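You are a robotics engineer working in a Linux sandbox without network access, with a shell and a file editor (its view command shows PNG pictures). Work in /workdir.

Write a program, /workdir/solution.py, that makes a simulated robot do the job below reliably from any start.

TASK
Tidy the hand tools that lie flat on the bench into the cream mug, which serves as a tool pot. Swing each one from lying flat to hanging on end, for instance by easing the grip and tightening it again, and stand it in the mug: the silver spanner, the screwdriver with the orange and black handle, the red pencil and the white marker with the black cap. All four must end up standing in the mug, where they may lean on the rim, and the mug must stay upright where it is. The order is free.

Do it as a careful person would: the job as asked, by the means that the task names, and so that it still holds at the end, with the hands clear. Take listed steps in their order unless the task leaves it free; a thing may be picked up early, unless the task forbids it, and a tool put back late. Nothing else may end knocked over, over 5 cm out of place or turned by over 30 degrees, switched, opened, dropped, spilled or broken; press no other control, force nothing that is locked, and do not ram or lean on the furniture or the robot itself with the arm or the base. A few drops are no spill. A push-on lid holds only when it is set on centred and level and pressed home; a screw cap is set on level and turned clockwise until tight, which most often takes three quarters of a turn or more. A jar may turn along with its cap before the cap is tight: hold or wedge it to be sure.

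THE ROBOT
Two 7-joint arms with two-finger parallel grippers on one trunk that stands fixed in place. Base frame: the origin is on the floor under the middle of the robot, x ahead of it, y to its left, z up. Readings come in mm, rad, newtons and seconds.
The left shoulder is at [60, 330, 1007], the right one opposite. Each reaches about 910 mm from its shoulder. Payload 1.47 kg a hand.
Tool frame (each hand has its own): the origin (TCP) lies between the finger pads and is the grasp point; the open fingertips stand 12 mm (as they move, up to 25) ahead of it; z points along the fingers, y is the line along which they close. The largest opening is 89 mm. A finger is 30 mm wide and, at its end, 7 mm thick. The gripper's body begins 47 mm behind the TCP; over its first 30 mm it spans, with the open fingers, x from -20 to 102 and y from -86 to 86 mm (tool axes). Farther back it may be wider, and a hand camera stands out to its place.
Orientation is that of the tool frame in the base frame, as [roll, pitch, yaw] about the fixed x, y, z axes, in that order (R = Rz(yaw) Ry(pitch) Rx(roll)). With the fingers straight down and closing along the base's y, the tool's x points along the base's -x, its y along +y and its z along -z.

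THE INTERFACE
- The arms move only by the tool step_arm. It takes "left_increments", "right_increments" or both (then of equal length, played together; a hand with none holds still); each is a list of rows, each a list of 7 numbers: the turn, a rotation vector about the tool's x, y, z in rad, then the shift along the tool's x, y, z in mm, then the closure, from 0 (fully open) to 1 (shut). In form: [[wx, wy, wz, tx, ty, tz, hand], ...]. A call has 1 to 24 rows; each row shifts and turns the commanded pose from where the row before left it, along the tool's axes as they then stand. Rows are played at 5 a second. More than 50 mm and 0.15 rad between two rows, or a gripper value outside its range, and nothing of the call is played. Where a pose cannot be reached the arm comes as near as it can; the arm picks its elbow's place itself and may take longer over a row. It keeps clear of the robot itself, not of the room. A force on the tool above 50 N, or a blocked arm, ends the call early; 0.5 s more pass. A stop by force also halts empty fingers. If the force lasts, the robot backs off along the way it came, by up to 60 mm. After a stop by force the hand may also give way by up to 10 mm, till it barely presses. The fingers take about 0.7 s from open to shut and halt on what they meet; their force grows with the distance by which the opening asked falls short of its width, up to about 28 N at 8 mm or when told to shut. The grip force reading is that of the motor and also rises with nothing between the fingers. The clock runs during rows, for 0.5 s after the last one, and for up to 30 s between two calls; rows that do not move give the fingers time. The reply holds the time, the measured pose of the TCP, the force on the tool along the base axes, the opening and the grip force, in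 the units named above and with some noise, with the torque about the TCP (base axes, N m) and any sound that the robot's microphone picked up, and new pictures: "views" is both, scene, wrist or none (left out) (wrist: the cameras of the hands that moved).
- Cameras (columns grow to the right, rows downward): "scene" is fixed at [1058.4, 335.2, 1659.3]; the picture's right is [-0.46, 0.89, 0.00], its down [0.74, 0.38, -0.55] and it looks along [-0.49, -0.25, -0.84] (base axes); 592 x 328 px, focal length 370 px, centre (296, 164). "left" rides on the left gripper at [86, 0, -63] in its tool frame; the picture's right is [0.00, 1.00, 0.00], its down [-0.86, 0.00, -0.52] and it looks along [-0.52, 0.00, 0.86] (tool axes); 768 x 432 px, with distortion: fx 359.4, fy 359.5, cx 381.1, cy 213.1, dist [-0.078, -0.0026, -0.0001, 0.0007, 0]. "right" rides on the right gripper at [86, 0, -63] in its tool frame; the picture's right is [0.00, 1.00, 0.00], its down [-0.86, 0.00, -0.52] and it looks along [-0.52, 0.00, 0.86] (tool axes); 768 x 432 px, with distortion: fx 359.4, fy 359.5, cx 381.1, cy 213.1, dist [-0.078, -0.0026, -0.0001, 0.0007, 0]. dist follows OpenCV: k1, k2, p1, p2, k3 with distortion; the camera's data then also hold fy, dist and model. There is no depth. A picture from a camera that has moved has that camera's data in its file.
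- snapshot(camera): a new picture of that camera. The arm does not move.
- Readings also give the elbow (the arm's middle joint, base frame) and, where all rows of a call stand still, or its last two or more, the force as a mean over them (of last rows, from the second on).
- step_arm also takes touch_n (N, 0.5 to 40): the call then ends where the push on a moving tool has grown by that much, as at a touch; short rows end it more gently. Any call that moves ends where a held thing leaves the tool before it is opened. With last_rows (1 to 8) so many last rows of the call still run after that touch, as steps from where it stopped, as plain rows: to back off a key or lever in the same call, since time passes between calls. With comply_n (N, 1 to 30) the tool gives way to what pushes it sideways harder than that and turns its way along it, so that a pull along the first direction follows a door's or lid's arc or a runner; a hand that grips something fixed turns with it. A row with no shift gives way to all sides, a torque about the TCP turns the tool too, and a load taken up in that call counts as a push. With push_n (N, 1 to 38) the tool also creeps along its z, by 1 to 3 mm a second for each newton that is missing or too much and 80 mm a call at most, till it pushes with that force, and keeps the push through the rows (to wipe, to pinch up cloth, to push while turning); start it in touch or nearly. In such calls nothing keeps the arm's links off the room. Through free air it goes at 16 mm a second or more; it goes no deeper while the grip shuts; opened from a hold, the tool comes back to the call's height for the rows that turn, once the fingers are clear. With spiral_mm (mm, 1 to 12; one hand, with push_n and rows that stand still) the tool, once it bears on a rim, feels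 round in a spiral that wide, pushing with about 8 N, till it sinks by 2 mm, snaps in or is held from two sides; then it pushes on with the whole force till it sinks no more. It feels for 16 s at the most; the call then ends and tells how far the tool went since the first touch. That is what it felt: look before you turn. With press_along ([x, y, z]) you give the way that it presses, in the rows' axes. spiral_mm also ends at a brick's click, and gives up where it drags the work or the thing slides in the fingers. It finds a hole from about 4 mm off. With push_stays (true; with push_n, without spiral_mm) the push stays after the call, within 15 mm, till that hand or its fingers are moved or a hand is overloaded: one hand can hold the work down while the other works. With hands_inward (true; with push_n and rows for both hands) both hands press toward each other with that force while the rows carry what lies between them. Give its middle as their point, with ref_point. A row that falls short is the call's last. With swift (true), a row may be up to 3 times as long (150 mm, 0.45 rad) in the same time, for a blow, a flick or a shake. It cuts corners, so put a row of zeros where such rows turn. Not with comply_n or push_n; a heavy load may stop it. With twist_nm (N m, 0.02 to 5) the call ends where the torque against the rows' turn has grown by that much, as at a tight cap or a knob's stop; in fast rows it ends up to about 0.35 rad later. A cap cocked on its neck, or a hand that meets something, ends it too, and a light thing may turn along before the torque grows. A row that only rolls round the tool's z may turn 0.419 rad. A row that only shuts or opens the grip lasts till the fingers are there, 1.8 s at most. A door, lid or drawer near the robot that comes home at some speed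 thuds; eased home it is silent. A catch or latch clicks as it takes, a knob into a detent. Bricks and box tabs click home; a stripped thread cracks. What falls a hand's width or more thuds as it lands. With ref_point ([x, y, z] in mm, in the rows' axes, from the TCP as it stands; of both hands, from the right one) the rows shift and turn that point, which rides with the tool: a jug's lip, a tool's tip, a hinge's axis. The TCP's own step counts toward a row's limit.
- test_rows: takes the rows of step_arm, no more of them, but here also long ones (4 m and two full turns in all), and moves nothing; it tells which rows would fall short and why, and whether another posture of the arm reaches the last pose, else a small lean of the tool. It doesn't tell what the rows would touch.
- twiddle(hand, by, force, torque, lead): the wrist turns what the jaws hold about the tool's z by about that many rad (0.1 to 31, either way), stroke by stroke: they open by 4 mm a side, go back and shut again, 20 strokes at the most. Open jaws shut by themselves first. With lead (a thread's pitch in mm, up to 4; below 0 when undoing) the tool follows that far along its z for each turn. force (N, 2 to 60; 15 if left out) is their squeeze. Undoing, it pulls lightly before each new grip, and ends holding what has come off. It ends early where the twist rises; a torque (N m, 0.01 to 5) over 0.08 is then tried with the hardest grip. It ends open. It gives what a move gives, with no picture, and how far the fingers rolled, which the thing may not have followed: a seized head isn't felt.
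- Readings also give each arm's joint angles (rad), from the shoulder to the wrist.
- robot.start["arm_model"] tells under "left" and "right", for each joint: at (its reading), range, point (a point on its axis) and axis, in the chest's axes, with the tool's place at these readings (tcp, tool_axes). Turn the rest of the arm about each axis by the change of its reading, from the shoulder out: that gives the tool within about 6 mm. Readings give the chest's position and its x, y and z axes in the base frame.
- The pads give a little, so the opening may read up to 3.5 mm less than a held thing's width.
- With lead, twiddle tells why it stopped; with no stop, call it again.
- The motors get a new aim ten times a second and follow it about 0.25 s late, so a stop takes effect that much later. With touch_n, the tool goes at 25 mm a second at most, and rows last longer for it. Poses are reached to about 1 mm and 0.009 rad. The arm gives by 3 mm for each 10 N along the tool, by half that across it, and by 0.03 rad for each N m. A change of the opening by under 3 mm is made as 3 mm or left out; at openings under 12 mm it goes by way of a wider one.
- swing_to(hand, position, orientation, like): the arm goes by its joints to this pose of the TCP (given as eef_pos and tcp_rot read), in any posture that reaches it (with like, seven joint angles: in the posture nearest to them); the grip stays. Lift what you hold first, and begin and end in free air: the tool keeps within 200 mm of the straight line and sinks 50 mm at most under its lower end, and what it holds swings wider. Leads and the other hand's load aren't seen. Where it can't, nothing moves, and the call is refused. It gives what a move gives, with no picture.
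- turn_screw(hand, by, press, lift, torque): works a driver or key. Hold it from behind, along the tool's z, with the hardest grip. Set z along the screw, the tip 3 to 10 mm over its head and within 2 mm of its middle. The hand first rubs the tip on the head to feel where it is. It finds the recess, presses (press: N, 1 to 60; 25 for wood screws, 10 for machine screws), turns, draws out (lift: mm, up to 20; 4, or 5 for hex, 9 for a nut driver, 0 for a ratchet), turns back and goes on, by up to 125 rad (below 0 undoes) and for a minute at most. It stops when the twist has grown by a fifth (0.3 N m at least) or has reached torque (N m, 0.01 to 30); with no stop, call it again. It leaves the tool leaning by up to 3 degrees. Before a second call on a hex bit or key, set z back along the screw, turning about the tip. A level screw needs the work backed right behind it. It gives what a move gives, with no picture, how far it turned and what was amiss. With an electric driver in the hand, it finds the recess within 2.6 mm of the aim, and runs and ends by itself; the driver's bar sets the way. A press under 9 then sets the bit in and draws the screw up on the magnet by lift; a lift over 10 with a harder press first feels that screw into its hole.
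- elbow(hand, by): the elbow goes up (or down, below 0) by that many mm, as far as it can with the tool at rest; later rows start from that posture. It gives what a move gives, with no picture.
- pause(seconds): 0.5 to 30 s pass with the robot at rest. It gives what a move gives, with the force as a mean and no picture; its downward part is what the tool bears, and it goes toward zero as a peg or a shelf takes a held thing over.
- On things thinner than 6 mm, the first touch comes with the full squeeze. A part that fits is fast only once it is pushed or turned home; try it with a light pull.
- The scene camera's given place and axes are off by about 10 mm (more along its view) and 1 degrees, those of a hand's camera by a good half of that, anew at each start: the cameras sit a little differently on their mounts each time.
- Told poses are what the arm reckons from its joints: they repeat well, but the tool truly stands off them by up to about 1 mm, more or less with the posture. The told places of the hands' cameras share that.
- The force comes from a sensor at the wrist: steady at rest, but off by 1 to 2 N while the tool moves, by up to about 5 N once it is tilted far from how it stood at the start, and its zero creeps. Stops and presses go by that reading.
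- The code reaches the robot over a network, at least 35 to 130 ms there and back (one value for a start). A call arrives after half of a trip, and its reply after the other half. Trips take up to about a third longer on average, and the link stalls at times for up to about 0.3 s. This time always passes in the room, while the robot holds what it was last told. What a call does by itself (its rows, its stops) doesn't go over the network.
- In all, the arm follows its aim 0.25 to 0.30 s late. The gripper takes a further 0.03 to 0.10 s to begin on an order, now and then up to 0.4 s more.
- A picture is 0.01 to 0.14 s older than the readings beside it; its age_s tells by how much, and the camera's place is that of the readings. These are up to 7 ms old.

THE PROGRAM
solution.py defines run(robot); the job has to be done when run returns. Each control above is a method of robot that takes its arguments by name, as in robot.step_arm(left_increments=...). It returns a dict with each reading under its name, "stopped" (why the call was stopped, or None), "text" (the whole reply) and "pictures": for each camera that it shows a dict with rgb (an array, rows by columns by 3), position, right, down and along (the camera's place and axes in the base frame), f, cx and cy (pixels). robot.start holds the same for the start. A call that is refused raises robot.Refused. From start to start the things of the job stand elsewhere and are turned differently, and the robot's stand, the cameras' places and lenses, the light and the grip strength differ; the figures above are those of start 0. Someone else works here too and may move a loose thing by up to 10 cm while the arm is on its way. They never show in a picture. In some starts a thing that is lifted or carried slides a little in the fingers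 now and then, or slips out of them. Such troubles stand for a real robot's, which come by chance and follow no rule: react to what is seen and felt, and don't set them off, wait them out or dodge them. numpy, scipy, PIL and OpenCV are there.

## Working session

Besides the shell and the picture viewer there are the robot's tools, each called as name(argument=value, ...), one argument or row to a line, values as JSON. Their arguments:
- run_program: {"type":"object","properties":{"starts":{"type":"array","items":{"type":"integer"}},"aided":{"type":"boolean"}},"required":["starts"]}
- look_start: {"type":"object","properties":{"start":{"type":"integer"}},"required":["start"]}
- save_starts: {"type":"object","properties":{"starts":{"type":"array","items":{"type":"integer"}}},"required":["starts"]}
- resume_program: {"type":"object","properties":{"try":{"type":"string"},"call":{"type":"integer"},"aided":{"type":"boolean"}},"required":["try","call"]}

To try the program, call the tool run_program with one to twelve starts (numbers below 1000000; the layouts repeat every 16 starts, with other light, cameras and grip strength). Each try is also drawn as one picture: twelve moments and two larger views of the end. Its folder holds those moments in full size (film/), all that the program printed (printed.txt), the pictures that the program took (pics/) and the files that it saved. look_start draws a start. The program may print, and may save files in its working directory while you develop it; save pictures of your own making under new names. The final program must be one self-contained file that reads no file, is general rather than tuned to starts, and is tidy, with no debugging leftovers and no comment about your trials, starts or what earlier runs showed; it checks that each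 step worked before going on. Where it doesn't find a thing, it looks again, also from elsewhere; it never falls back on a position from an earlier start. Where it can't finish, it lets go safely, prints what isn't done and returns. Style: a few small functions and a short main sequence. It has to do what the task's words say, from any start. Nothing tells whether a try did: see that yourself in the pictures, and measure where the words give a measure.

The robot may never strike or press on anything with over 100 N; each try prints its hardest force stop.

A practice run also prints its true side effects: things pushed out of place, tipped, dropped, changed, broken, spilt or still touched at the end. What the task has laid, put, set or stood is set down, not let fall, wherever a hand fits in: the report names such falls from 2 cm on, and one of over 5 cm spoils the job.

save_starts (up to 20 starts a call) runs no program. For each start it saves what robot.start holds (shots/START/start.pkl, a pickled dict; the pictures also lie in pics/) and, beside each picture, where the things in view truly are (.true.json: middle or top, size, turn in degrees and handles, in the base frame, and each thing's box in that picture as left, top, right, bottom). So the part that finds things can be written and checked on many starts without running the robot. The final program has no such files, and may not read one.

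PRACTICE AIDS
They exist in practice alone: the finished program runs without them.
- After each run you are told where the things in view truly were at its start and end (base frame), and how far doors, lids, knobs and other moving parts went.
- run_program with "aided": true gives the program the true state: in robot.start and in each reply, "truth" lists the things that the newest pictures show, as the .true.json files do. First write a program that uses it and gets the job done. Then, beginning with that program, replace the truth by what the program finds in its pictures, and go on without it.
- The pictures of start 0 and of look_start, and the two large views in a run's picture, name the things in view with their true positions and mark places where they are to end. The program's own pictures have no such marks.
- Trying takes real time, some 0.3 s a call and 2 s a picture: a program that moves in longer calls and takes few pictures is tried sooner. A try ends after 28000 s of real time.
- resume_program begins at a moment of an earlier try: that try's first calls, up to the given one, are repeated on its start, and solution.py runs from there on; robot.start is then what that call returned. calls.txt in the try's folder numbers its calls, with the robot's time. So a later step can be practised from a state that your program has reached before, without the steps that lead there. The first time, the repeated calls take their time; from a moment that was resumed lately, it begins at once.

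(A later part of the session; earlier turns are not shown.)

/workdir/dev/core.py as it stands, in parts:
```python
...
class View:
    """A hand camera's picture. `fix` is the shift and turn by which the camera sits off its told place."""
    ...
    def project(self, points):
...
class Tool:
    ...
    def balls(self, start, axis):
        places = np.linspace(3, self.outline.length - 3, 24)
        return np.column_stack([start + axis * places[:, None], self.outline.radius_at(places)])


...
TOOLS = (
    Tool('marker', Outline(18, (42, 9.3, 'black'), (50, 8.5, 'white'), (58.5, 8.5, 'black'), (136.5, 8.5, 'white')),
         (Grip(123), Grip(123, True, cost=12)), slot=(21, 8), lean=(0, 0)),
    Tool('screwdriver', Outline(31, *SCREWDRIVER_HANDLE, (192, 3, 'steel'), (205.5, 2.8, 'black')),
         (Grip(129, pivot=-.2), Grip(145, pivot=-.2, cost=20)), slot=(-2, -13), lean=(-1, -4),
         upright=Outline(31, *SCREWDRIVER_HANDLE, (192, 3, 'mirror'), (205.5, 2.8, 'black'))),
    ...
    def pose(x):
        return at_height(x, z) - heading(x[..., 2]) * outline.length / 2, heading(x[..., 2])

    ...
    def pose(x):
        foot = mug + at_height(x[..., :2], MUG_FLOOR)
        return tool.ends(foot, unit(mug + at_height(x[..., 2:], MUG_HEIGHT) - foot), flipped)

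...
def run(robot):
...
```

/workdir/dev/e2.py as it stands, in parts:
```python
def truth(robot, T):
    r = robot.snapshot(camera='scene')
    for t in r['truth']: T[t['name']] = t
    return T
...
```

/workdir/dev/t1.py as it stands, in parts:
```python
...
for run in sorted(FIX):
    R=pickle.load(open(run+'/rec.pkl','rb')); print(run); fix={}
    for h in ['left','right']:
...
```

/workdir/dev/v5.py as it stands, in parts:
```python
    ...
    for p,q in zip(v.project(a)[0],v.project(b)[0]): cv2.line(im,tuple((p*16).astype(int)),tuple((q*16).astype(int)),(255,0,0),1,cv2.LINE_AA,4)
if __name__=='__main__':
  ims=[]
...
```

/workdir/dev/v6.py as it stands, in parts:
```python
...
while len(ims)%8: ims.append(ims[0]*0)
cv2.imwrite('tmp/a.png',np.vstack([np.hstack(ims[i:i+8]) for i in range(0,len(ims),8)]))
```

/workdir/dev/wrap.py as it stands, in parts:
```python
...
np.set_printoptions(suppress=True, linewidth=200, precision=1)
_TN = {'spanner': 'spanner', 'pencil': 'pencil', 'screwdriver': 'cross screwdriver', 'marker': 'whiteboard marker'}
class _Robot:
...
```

```bash
cd /workdir; grep -v '      ' runs/007_start4/log.txt | cut -c1-190 | head -120; ls runs/007_start4 runs/007_start4/film
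```

```text
 14   24.8 calibrate [ -2.9   5.3 -10.3] [-0.1  0.2 -0.1] (0.8s)
 14   24.8 find_lying marker [0, 1, 2, 3] 0.44 mid [ 682. -231.  759.] ax [100.   0.   0.] err [ 4.9 -4.7  0. ] (1.0s)
 14   24.8 find_lying screwdriver [0, 1, 2, 3] 0.19 mid [770. 786. 766.] ax [   1. -100.    0.] err [ 228.9 1004.9    0.5] (1.5s)
 14   24.8 find_lying pencil [0, 1, 2, 3] 0.81 mid [686. 394. 754.] ax [-38.  93.   0.] err [ 0.7 -1.1  0. ] (1.1s)
 14   24.8 find_lying spanner [0, 1, 2, 3] 0.56 mid [625. 231. 754.] ax [ 98. -22.   0.] err [ 0.6 -0.4  0. ] (2.0s)
 26   50.4 calibrate [0.3 8.6 4.1] [ 0.2  0.3 -0.7] (0.9s)
 26   50.4 find_lying marker [4, 5, 6, 7] 0.78 mid [ 680. -225.  759.] ax [100.   1.   0.] err [3.3 0.7 0. ] (0.9s)
 26   50.4 find_lying screwdriver [4, 5, 6, 7] 0.47 mid [ 542. -216.  766.] ax [  -0. -100.    0.] err [0.9 2.9 0.5] (1.3s)
 26   50.4 find_lying pencil [4, 5, 6, 7] 0.13 mid [686. 395. 754.] ax [-36.  93.   0.] err [0.5 0.2 0. ] (1.2s)
 26   50.4 find_lying spanner [4, 5, 6, 7] 0.16 mid [626. 233. 754.] ax [-98.  21.   0.] err [2.  2.2 0. ] (2.0s)
 26   50.4 find_mug [0, 1, 2, 3, 4, 5, 6, 7] 0.40 [697.9  24.5 750. ] err [0.2 0. ] (1.5s)
 26   50.4 find_handle -92 true -92.0 (0.0s)
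 26   50.4 plan_grasp right (123, False) [ 723.1 -225.   775. ] yaw 0 (0.0s)
 30   63.8 find_lying marker [8] 0.89 mid [ 674. -225.  759.] ax [100.   1.   0.] err [-3.   0.9  0. ] (0.2s)
 30   63.8 plan_grasp right (123, False) [ 716.8 -224.5  775. ] yaw 0 (0.0s)
 34   70.7 plan_carry [array([ 717., -225.,  830.]), array([ 717., -225.,  830.]), array([ 643., -178.,  830.])] (0.0s)
 39   82.2 find_mug [9] 0.50 [698.2  24.9 750. ] err [0.6 0.4] (0.1s)
 41   83.6 find_mug [10] 0.51 [698.2  24.5 750. ] err [0.6 0. ] (0.1s)
 41   83.6 find_held marker [9, 10] 0.48 reach 115 pivot 2 depth 20 mid [666. -94. 952.] ax [  1.   3. 100.] err [1.2 2.4 4.6] (0.3s)
 41   83.6 plan_slot [18.  8.  0.] swerve 0.0 (0.0s)
 43   85.7 find_mug [11] 0.42 [698.3  25.3 750. ] err [0.7 0.8] (0.1s)
 43   85.7 find_held marker [9, 11] 0.48 reach 117 pivot 2 depth 19 mid [716.  31. 940.] ax [ -0.  -0. 100.] err [0.6 0.9 2.5] (0.3s)
 45   92.9 lower True foot [0.1 1.1 1.9] (6.5s)
 61  112.1 find_mug [12, 13, 14] 0.51 [698.3  24.3 750. ] err [ 0.7 -0.2] (0.3s)
 61  112.1 find_handle -92 true -92.0 (0.0s)
 61  112.1 find_standing marker [12, 13, 14] 0.63 mid [716.  34. 837.] ax [  6.   5. 100.] err [-0.  -1.5  3. ] (0.6s)
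 61  112.1 plan_grasp right (129, False) [ 541.8 -244.2  775. ] yaw -90 (0.0s)
 65  120.9 find_lying screwdriver [15] 0.58 mid [ 542. -215.  766.] ax [  -1. -100.    0.] err [1.3 4.1 0.5] (0.4s)
 65  120.9 plan_grasp right (129, False) [ 542. -243.  775.] yaw -90 (0.0s)
 69  127.9 plan_carry [array([ 542., -244.,  830.]), array([ 542., -244.,  830.]), array([ 643., -178.,  830.])] (0.0s)
 75  143.2 find_mug [16] 0.50 [700.2  24.1 750. ] err [ 2.6 -0.3] (0.1s)
 77  144.6 find_mug [17] 0.43 [698.4  24.6 750. ] err [0.8 0.1] (0.1s)
 77  144.6 find_held screwdriver [16, 17] 0.27 reach 156 pivot -53 depth 20 mid [680. -52. 952.] ax [-18. -64.  75.] err [-1.3 -2.3 -1.2] (0.3s)
 77  144.6 plan_slot [ -8. -12.   0.] swerve 0.0 (0.4s)
 79  146.9 find_mug [18] 0.45 [698.5  24.9 750. ] err [0.9 0.4] (0.2s)
 79  146.9 find_held screwdriver [16, 18] 0.24 reach 166 pivot -54 depth 11 mid [702.  55. 945.] ax [-17. -65.  74.] err [-1.1 -2.7 -5. ] (0.4s)
 81  153.5 lower True foot [-1.3 -0.4  5.6] (6.6s)
 97  173.6 find_mug [19, 20, 21] 0.48 [698.5  23.9 750. ] err [ 0.9 -0.6] (0.3s)
 97  173.6 find_handle -92 true -92.0 (0.0s)
 97  173.6 find_standing marker [19, 20, 21] 0.57 mid [712.  35. 837.] ax [ -1.   4. 100.] err [ 0.1 -2.   3.2] (0.5s)
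 97  173.6 find_standing screwdriver [19, 20, 21] 0.15 mid [721.  37. 850.] ax [36. 24. 90.] err [ 17.1 -42.5  21.7] (1.0s)
108  191.4 find_lying screwdriver [22, 23, 24, 25] 0.19 mid [771. 793. 766.] ax [  -1. -100.    0.] err [ 66.7 714.4 -62.5] (1.5s)
108  191.4 find_lying pencil [22, 23, 24, 25] 0.80 mid [686. 394. 754.] ax [-38.  93.   0.] err [ 0.6 -1.3  0. ] (1.1s)
108  191.4 find_lying spanner [22, 23, 24, 25] 0.57 mid [625. 231. 754.] ax [ 98. -22.   0.] err [ 0.7 -0.5  0. ] (1.0s)
119  211.4 find_lying screwdriver [26, 27, 28, 29] 0.12 mid [694. 206. 766.] ax [-98.  19.   0.] err [-10.1 127.2 -62.5] (1.5s)
119  211.4 find_lying pencil [26, 27, 28, 29] 0.13 mid [683. 395. 754.] ax [-39.  92.   0.] err [-2.3  0.1  0. ] (1.2s)
119  211.4 find_lying spanner [26, 27, 28, 29] 0.15 mid [626. 233. 754.] ax [-98.  20.   0.] err [2.3 1.9 0. ] (1.2s)
130  231.4 find_lying screwdriver [30, 31, 32, 33] 0.13 mid [750.  70. 766.] ax [ 35. -94.   0.] err [ 45.5  -8.7 -62.5] (1.4s)
130  231.4 find_lying pencil [30, 31, 32, 33] 0.73 mid [685. 394. 754.] ax [-37.  93.   0.] err [ 0.5 -0.7  0. ] (1.5s)
130  231.4 find_lying spanner [30, 31, 32, 33] 0.55 mid [626. 231. 754.] ax [ 98. -21.   0.] err [2.  0.1 0. ] (1.1s)
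141  253.4 find_lying screwdriver [34, 35, 36, 37] 0.11 mid [641. 218. 766.] ax [-98.  22.   0.] err [-63.  139.2 -62.5] (1.6s)
141  253.4 find_lying pencil [34, 35, 36, 37] 0.37 mid [684. 397. 754.] ax [-39.  92.   0.] err [-1.3  1.7  0. ] (1.2s)
141  253.4 find_lying spanner [34, 35, 36, 37] 0.19 mid [626. 232. 754.] ax [-98.  21.   0.] err [2.2 0.8 0. ] (1.3s)
152  273.6 find_lying screwdriver [38, 39, 40, 41] 0.15 mid [715.  62. 766.] ax [-15. -99.   0.] err [ 10.8 -17.5 -62.5] (1.8s)
152  273.6 find_lying pencil [38, 39, 40, 41] 0.86 mid [686. 392. 754.] ax [-38.  92.   0.] err [ 1.5 -2.8  0. ] (1.4s)
152  273.6 find_lying spanner [38, 39, 40, 41] 0.52 mid [626. 229. 754.] ax [ 98. -22.   0.] err [ 2.1 -1.9  0. ] (1.4s)
163  294.9 find_lying screwdriver [42, 43, 44, 45] 0.18 mid [600. 226. 766.] ax [ 98. -22.   0.] err [-103.6  146.7  -62.5] (2.0s)
163  294.9 find_lying pencil [42, 43, 44, 45] 0.07 mid [808. -80. 754.] ax [   6. -100.    0.] err [ 123.5 -475.     0. ] (1.4s)
163  294.9 find_lying spanner [42, 43, 44, 45] 0.11 mid [880. -66. 754.] ax [  -2. -100.    0.] err [ 256.2 -297.4    0. ] (1.6s)
175  318.6 find_mug [46, 47, 48] 0.46 [699.   25.5 750. ] err [1.4 1. ] (0.3s)
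175  318.6 find_handle -92 true -92.0 (0.0s)
175  318.6 find_standing marker [46, 47, 48] 0.49 mid [714.  35. 837.] ax [  0.   8. 100.] err [ 2.3 -2.2  3. ] (0.5s)
175  318.6 find_standing screwdriver [46, 47, 48] 0.16 mid [697.  49. 856.] ax [-21.  15.  97.] err [ -6.6 -29.6  28.2] (0.8s)
175  318.6 plan_grasp left (147, True) [709.4 337.2 775. ] yaw -67 (0.0s)
179  327.5 find_lying pencil [49] 0.67 mid [687. 395. 754.] ax [-40.  91.   0.] err [1.7 0.2 0. ] (0.3s)
179  327.5 plan_grasp left (147, True) [710.8 340.8 775. ] yaw -66 (0.0s)
183  334.1 plan_carry [array([712., 341., 830.]), array([712., 341., 830.]), array([632., 224., 830.])] (0.0s)
188  344.1 find_mug [50] 0.44 [697.1  24.4 750. ] err [-0.6 -0.1] (0.1s)
190  346.2 find_mug [51] 0.44 [696.8  24.5 750. ] err [-0.8 -0. ] (0.1s)
190  346.2 find_held pencil [50, 51] 0.62 reach 148 pivot 1 depth 22 mid [657. 143. 951.] ax [  -1.    2. -100.] err [ 0.  -0.9  0.8] (0.2s)
190  346.2 plan_slot [-22.   6.   0.] swerve 0.0 (1.1s)
192  349.3 find_mug [52] 0.42 [697.2  24.2 750. ] err [-0.5 -0.3] (0.1s)
192  349.3 find_held pencil [50, 52] 0.56 reach 145 pivot 3 depth 25 mid [676.  30. 952.] ax [  -1.    4. -100.] err [-0.4 -1.5  3. ] (0.2s)
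194  356.8 lower True foot [ 0.4  0.8 -0.4] (10.2s)
210  379.6 find_mug [53, 54, 55] 0.44 [697.9  24.3 750. ] err [ 0.2 -0.2] (0.3s)
210  379.6 find_handle -92 true -92.0 (0.0s)
210  379.6 find_standing marker [53, 54, 55] 0.47 mid [712.  35. 837.] ax [  4.  -1. 100.] err [-0.3 -1.9  3.2] (0.5s)
210  379.6 find_standing screwdriver [53, 54, 55] 0.21 mid [692.  23. 860.] ax [  1.  -4. 100.] err [-11.9 -55.8  31.7] (0.7s)
210  379.6 find_standing pencil [53, 54, 55] 0.72 mid [708.   3. 832.] ax [-12.  51. -85.] err [ 3.1 -3.8  2.5] (0.5s)
210  379.6 plan_grasp left (126, False) [663.1 220.7 775. ] yaw -12 (0.0s)
214  387.8 find_lying spanner [56] 0.69 mid [621. 232. 754.] ax [ 98. -21.   0.] err [-2.6  0.6  0. ] (0.4s)
214  387.8 plan_grasp left (126, False) [658.5 223.5 775. ] yaw -12 (0.0s)
218  394.1 plan_carry [array([658., 223., 830.]), array([658., 223., 830.]), array([631., 223., 830.])] (0.0s)
221  401.4 PRINT spanner: it slipped out of the fingers
239  427.7 find_lying screwdriver [57, 58, 59, 60] 0.18 mid [772. 791. 766.] ax [   1. -100.    0.] err [ 67.7 712.4 -62.5] (1.8s)
239  427.7 find_lying spanner [57, 58, 59, 60] 0.51 mid [635. 208. 754.] ax [ 84. -55.   0.] err [ 3.1 -1.9  0. ] (1.2s)
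239  427.7 plan_grasp left (126, False) [666.9 187.3 775. ] yaw -33 (0.0s)
243  437.9 find_lying spanner [61] 0.68 mid [630. 211. 754.] ax [ 84. -55.   0.] err [-1.9  1.4  0. ] (0.3s)
243  437.9 plan_grasp left (126, False) [662.  190.6 775. ] yaw -33 (0.0s)
247  444.9 plan_carry [array([662., 191., 830.]), array([662., 191., 830.]), array([631., 223., 830.])] (0.0s)
252  456.3 find_mug [62] 0.43 [697.4  24.5 750. ] err [-0.2  0.1] (0.1s)
254  457.7 find_mug [63] 0.42 [697.6  24.2 750. ] err [ 0.  -0.3] (0.1s)
254  457.7 find_held spanner [62, 63] 0.39 reach 126 pivot -1 depth 19 mid [657. 145. 953.] ax [ -0.   1. 100.] err [ 0.4  1.6 -1.5] (0.2s)
254  457.7 plan_slot [-16.   6.   0.] swerve 0.3 (2.1s)
256  462.0 find_mug [64] 0.40 [697.   23.8 750. ] err [-0.6 -0.6] (0.1s)
256  462.0 find_held spanner [62, 64] 0.24 reach 111 pivot 1 depth 21 mid [681.  31. 964.] ax [  2.  -2. 100.] err [ 0.1  1.  12.2] (0.2s)
258  469.1 lower True foot [-0.8 -3.4  5.6] (14.0s)
274  489.9 find_mug [65, 66, 67] 0.41 [699.4  24.7 750. ] err [1.8 0.2] (0.2s)
274  489.9 find_handle -92 true -92.0 (0.0s)
274  489.9 find_standing marker [65, 66, 67] 0.40 mid [717.  36. 837.] ax [  2.   4. 100.] err [ 1.2 -3.4  2.2] (0.4s)
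274  489.9 find_standing screwdriver [65, 66, 67] 0.19 mid [700.  21. 860.] ax [  2.  -4. 100.] err [ -8.5 -57.5  31.6] (0.7s)
274  489.9 find_standing pencil [65, 66, 67] 0.71 mid [715.   8. 832.] ax [-17.  50. -85.] err [ 1.8 -2.3  1.5] (0.5s)
274  489.9 find_standing spanner [65, 66, 67] 0.23 mid [683.  38. 828.] ax [-39.  43.  81.] err [ 1.1 -1.  -0.5] (0.4s)
285  509.9 find_lying screwdriver [68, 69, 70, 71] 0.19 mid [771. 793. 766.] ax [  -1. -100.    0.] err [ 63.2 715.  -62.5] (1.5s)
285  509.9 find_lying spanner [68, 69, 70, 71] 0.12 mid [915. 249. 754.] ax [-80.  60.   0.] err [233.2 209.5 -75. ] (1.1s)
296  530.8 find_lying screwdriver [72, 73, 74, 75] 0.12 mid [775. -63. 766.] ax [   1. -100.    0.] err [  67.1 -140.9  -62.5] (1.4s)
296  530.8 find_lying spanner [72, 73, 74, 75] 0.13 mid [881. -71. 754.] ax [   0. -100.    0.] err [ 198.7 -110.4  -75. ] (1.1s)
307  549.3 find_lying screwdriver [76, 77, 78, 79] 0.13 mid [759.  60. 766.] ax [ 42. -91.   0.] err [ 51.5 -18.3 -62.5] (1.6s)
307  549.3 find_lying spanner [76, 77, 78, 79] 0.14 mid [861. 710. 754.] ax [-100.   -2.    0.] err [179.4 670.9 -75. ] (1.4s)
318  569.5 find_lying screwdriver [80, 81, 82, 83] 0.11 mid [787.  -4. 766.] ax [-16. -99.   0.] err [ 79.4 -81.6 -62.5] (1.8s)
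318  569.5 find_lying spanner [80, 81, 82, 83] 0.12 mid [884. -90. 754.] ax [ -0. 100.   0.] err [ 202.1 -128.9  -75. ] (1.5s)
329  590.5 find_lying screwdriver [84, 85, 86, 87] 0.16 mid [772. 793. 766.] ax [   0. -100.    0.] err [ 64.  714.7 -62.5] (1.6s)
329  590.5 find_lying spanner [84, 85, 86, 87] 0.15 mid [899. 260. 754.] ax [-80.  60.   0.] err [216.9 221.5 -75. ] (1.2s)
340  609.8 find_lying screwdriver [88, 89, 90, 91] 0.11 mid [775. -65. 766.] ax [   2. -100.    0.] err [  66.8 -142.9  -62.5] (1.4s)
340  609.8 find_lying spanner [88, 89, 90, 91] 0.11 mid [879. -67. 754.] ax [  -1. -100.    0.] err [ 197.1 -105.7  -75. ] (1.2s)
352  630.0 find_mug [92, 93, 94] 0.42 [699.5  24.6 750. ] err [1.8 0.1] (0.3s)
352  630.0 find_handle -92 true -92.0 (0.0s)
352  630.0 find_standing marker [92, 93, 94] 0.44 mid [718.  36. 837.] ax [  0.   9. 100.] err [ 2.3 -2.7  1.9] (0.5s)
352  630.0 find_standing screwdriver [92, 93, 94] 0.19 mid [699.  22. 860.] ax [  4.  -5. 100.] err [ -9.2 -55.6  31.5] (0.7s)
352  630.0 find_standing pencil [92, 93, 94] 0.71 mid [714.   9. 831.] ax [-19.  50. -85.] err [ 0.7 -1.3  1. ] (0.5s)
runs/007_start4:
calls.txt
film
film.png
log.txt
pics
printed.txt
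rec.pkl
solution.py

runs/007_start4/film:
00_0s.png
01_23s.png
02_58s.png
03_91s.png
04_119s.png
05_152s.png
06_198s.png
07_252s.png
08_322s.png
09_423s.png
10_526s.png
11_630s.png
```

View /workdir/runs/007_start4/film.png

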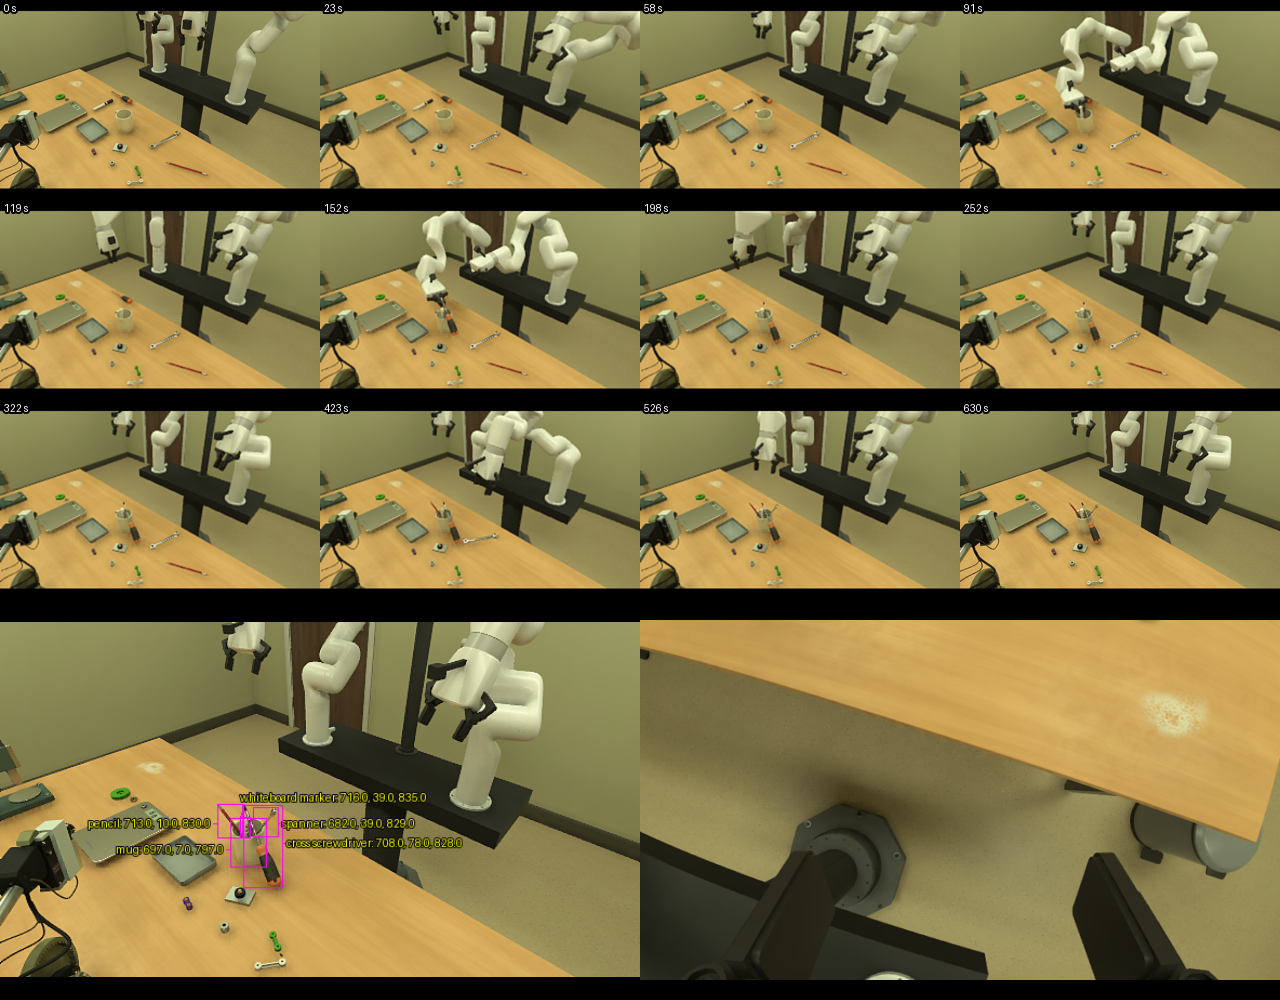

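```bash
cd /workdir; cat > dev/rec.py <<'EOF'
import sys; sys.path.insert(0,'dev')
from core import *
import pickle, glob, time
np.set_printoptions(suppress=True,linewidth=220,precision=1)
TN = {'spanner': 'spanner', 'pencil': 'pencil', 'screwdriver': 'cross screwdriver', 'marker': 'whiteboard marker'}
TL={t.name:t for t in TOOLS}
class Rec:
    def __init__(s,run):
        d=pickle.load(open(run+'/rec.pkl','rb')); s.pics,s.calls=d['pics'],d['calls']; s.name=run.split('/')[-1]
        s.fix={s.pics[c['ids'][0]]['hand']:c['fix'] for c in s.calls if c['kind']=='fix'}
    def view(s,i):
        p=dict(s.pics[i]['pic']); p['rgb']=cv2.imdecode(p['rgb'],1); return View(p,s.fix[s.pics[i]['hand']])
def recs(pat): return (Rec(r) for p in pat.split(',') for r in sorted(glob.glob('runs/'+p+'*')) if glob.glob(r+'/rec.pkl'))
def err(tool,pose,truth):
    t=truth.get(TN[tool.name]); mid=pose[0]+pose[1]*(tool.outline.length/2+(12 if tool.name=='marker' else 0))
    return mid-t['centre'] if t else np.full(3,np.nan)
def line(im,v,tool,pose,col=(255,0,0)):
    for p in v.project(tool.balls(*pose)[::2,:3]): cv2.circle(im,(int(p[0]),int(p[1])),1,col,-1)
def crop(im,v,P,w=240,h=300,dy=0):
    u,r=v.project(P).astype(int); u=np.clip(u-w//2,0,768-w); r=np.clip(r-h//2+dy,0,432-h); return im[r:r+h,u:u+w].copy()
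def sheet(ims,cols):
    while len(ims)%cols: ims.append(ims[0]*0)
    cv2.imwrite('tmp/a.png',np.vstack([np.hstack(ims[i:i+cols]) for i in range(0,len(ims),cols)]))
def label(im,t): cv2.putText(im,t,(2,12),0,.42,(255,255,255),1,cv2.LINE_AA); return im
if __name__=='__main__':
    kind,pat=sys.argv[1:3]; tools=sys.argv[3].split(',') if len(sys.argv)>3 else list(TN); ims=[]
    for R in recs(pat):
        for c in R.calls:
            if c['kind']==kind and c['tool'] in tools:
                for i in (c['ids'][1:] if kind=='held' else c['ids']):
                    v=R.view(i); im=v.picture['rgb'][...,::-1].copy(); pose=c['r'][0]; line(im,v,TL[c['tool']],pose)
                    ims.append(label(crop(im,v,pose[0]+pose[1]*90),'%s #%d %s %.2f'%(R.name[4:],i,c['tool'][:3],c['r'][1])))
    sheet(ims,9 if kind=='standing' else 8)
EOF
python3 dev/rec.py held 007; grep -h -e find_held -e lower -e SHORT -e PRINT runs/007_start{0,1,6}/log.txt | cut -c1-150
```

```text
 41   89.3 find_held marker [9, 10] 0.48 reach 120 pivot -1 depth 16 mid [661. -45. 948.] ax [ -0.  -1. 100.] err [ 1.  -0.4  0.9] (0.3s)
 43   91.7 find_held marker [9, 11] 0.44 reach 120 pivot 0 depth 16 mid [703.  85. 946.] ax [  0.   1. 100.] err [ 0.8 -0.4  2.5] (0.3s)
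 45   99.8 lower True foot [ 0.3  0.  -4.3] (6.2s)
 67  133.0 SHORT right [ 640.  -89. 1010.] [-16. -11.] by [-4. 32. -7.] 2.0
 84  160.5 find_held screwdriver [18, 19] 0.45 reach 130 pivot -8 depth 19 mid [663. -40. 964.] ax [  1.   6. 100.] err [ 0.9  3.6 -2.6] (0.4s)
 86  163.2 find_held screwdriver [18, 20] 0.39 reach 130 pivot -8 depth 19 mid [678.  73. 962.] ax [  1.   7. 100.] err [ 0.7  3.3 -2.3] (0.3s)
 88  170.8 lower True foot [ 0.2  0.3 -0.1] (6.6s)
119  218.3 find_held pencil [25, 26] 0.60 reach 148 pivot -0 depth 23 mid [640. 190. 951.] ax [   0.   -1. -100.] err [ 0.1 -0.5  1.2] (0.2s)
121  221.9 find_held pencil [25, 27] 0.57 reach 146 pivot -1 depth 23 mid [665.  84. 950.] ax [   1.   -1. -100.] err [ 1.2 -1.1  2.8] (0.2s)
123  229.3 lower True foot [-0.4 -0.4  1. ] (7.1s)
155  284.4 find_held spanner [32, 33] 0.37 reach 121 pivot -1 depth 21 mid [639. 192. 957.] ax [ -0.   1. 100.] err [ 1.   2.3 -0.6] (0.2s)
157  289.0 find_held spanner [32, 34] 0.31 reach 123 pivot -3 depth 22 mid [682.  95. 953.] ax [ -2.   5. 100.] err [ 1.8 -0.5 -3. ] (0.2s)
159  293.7 find_held spanner [32, 35] 0.36 reach 123 pivot -3 depth 22 mid [681. 100. 950.] ax [ -0.  -0. 100.] err [ 1.3 -0.4 -3.8] (0.3s)
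161  301.8 lower True foot [-1.  -0.6 -3.1] (8.3s)
255  458.7 PRINT Not standing in the mug: spanner.
 42   89.9 find_held marker [9, 10] 0.48 reach 118 pivot 3 depth 18 mid [656. -51. 951.] ax [  1.   5. 100.] err [-0.4  0.3  3.7] (0.3s)
 44   92.0 find_held marker [9, 11] 0.47 reach 120 pivot 0 depth 15 mid [699.  81. 944.] ax [  0.   0. 100.] err [-0.9 -0.6  0.3] (0.3s)
 46   99.5 lower True foot [-0.3  0.3 -4.2] (6.1s)
 78  151.3 find_held screwdriver [16, 17] 0.44 reach 127 pivot -8 depth 17 mid [658. -47. 968.] ax [  1.   5. 100.] err [ 1.2  2.1 -0.1] (0.3s)
 80  154.6 find_held screwdriver [16, 18] 0.43 reach 130 pivot -9 depth 15 mid [669.  67. 963.] ax [  1.   4. 100.] err [ 0.1  2.3 -4. ] (0.3s)
 82  162.9 lower True foot [-0.6 -0.2 -3. ] (6.7s)
107  199.9 PRINT pencil: the fingers did not close on it
140  259.3 find_held pencil [28, 29] 0.66 reach 145 pivot 1 depth 21 mid [633. 192. 954.] ax [  0.  -1. 100.] err [ 0.2  0.6 -1.8] (0.2s)
142  262.9 find_held pencil [28, 30] 0.63 reach 146 pivot -0 depth 21 mid [658.  85. 950.] ax [ -0.   0. 100.] err [ 0.1 -0.7 -2.7] (0.2s)
144  270.8 lower True foot [-0.2  0.  -4.9] (10.3s)
175  322.4 find_held spanner [35, 36] 0.39 reach 125 pivot 0 depth 21 mid [633. 191. 954.] ax [  0.  -1. 100.] err [ 0.7  1.3 -1.1] (0.3s)
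177  329.1 find_held spanner [35, 37] 0.38 reach 125 pivot 1 depth 22 mid [679.  95. 951.] ax [  0.  -1. 100.] err [ 1.  -0.2 -1.6] (0.3s)
179  337.9 lower True foot [-0.4 -0.5 -3.1] (9.0s)
273  487.6 PRINT Not standing in the mug: spanner.
 41   82.8 find_held marker [9, 10] 0.50 reach 114 pivot -1 depth 15 mid [603.  20. 954.] ax [ -0.  -3. 100.] err [ 0.9 -0.6 -0.4] (0.3s)
 43   85.1 find_held marker [9, 11] 0.43 reach 114 pivot -1 depth 14 mid [626. 153. 943.] ax [  0.   1. 100.] err [ 0.2 -2.  -0.1] (0.3s)
 45   92.6 lower True foot [ 0.6 -0.2 -3. ] (6.7s)
 77  146.6 find_held screwdriver [16, 17] 0.46 reach 124 pivot -8 depth 18 mid [603.  27. 971.] ax [  0.   7. 100.] err [ 0.4  3.8 -4. ] (0.3s)
 79  149.2 find_held screwdriver [16, 18] 0.40 reach 126 pivot -10 depth 15 mid [597. 145. 967.] ax [  0.   3. 100.] err [ 0.1  1.8 -5.3] (0.3s)
 81  157.3 lower True foot [ 0.7 -0.1 -8.4] (7.4s)
112  204.0 find_held pencil [23, 24] 0.68 reach 145 pivot -2 depth 16 mid [553. 257. 955.] ax [ -1.   3. 100.] err [-1.3  3.4 -2.1] (0.2s)
114  207.4 find_held pencil [23, 25] 0.60 reach 146 pivot 0 depth 21 mid [585. 155. 950.] ax [  0.  -1. 100.] err [-0.6 -0.2 -2.1] (0.2s)
116  215.5 lower True foot [ 0.9  0.8 -5.5] (8.5s)
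148  268.8 find_held spanner [30, 31] 0.34 reach 130 pivot 0 depth 18 mid [552. 259. 948.] ax [ -0.  -0. 100.] err [-1.3  3.1 -6.8] (0.2s)
150  273.8 find_held spanner [30, 32] 0.37 reach 124 pivot -1 depth 21 mid [605. 163. 951.] ax [  0.   1. 100.] err [ 0.6  0.4 -0.6] (0.2s)
152  281.5 lower True foot [-0.2  0.3 -3.5] (6.6s)
168  302.8 PRINT All four tools stand in the mug.
```

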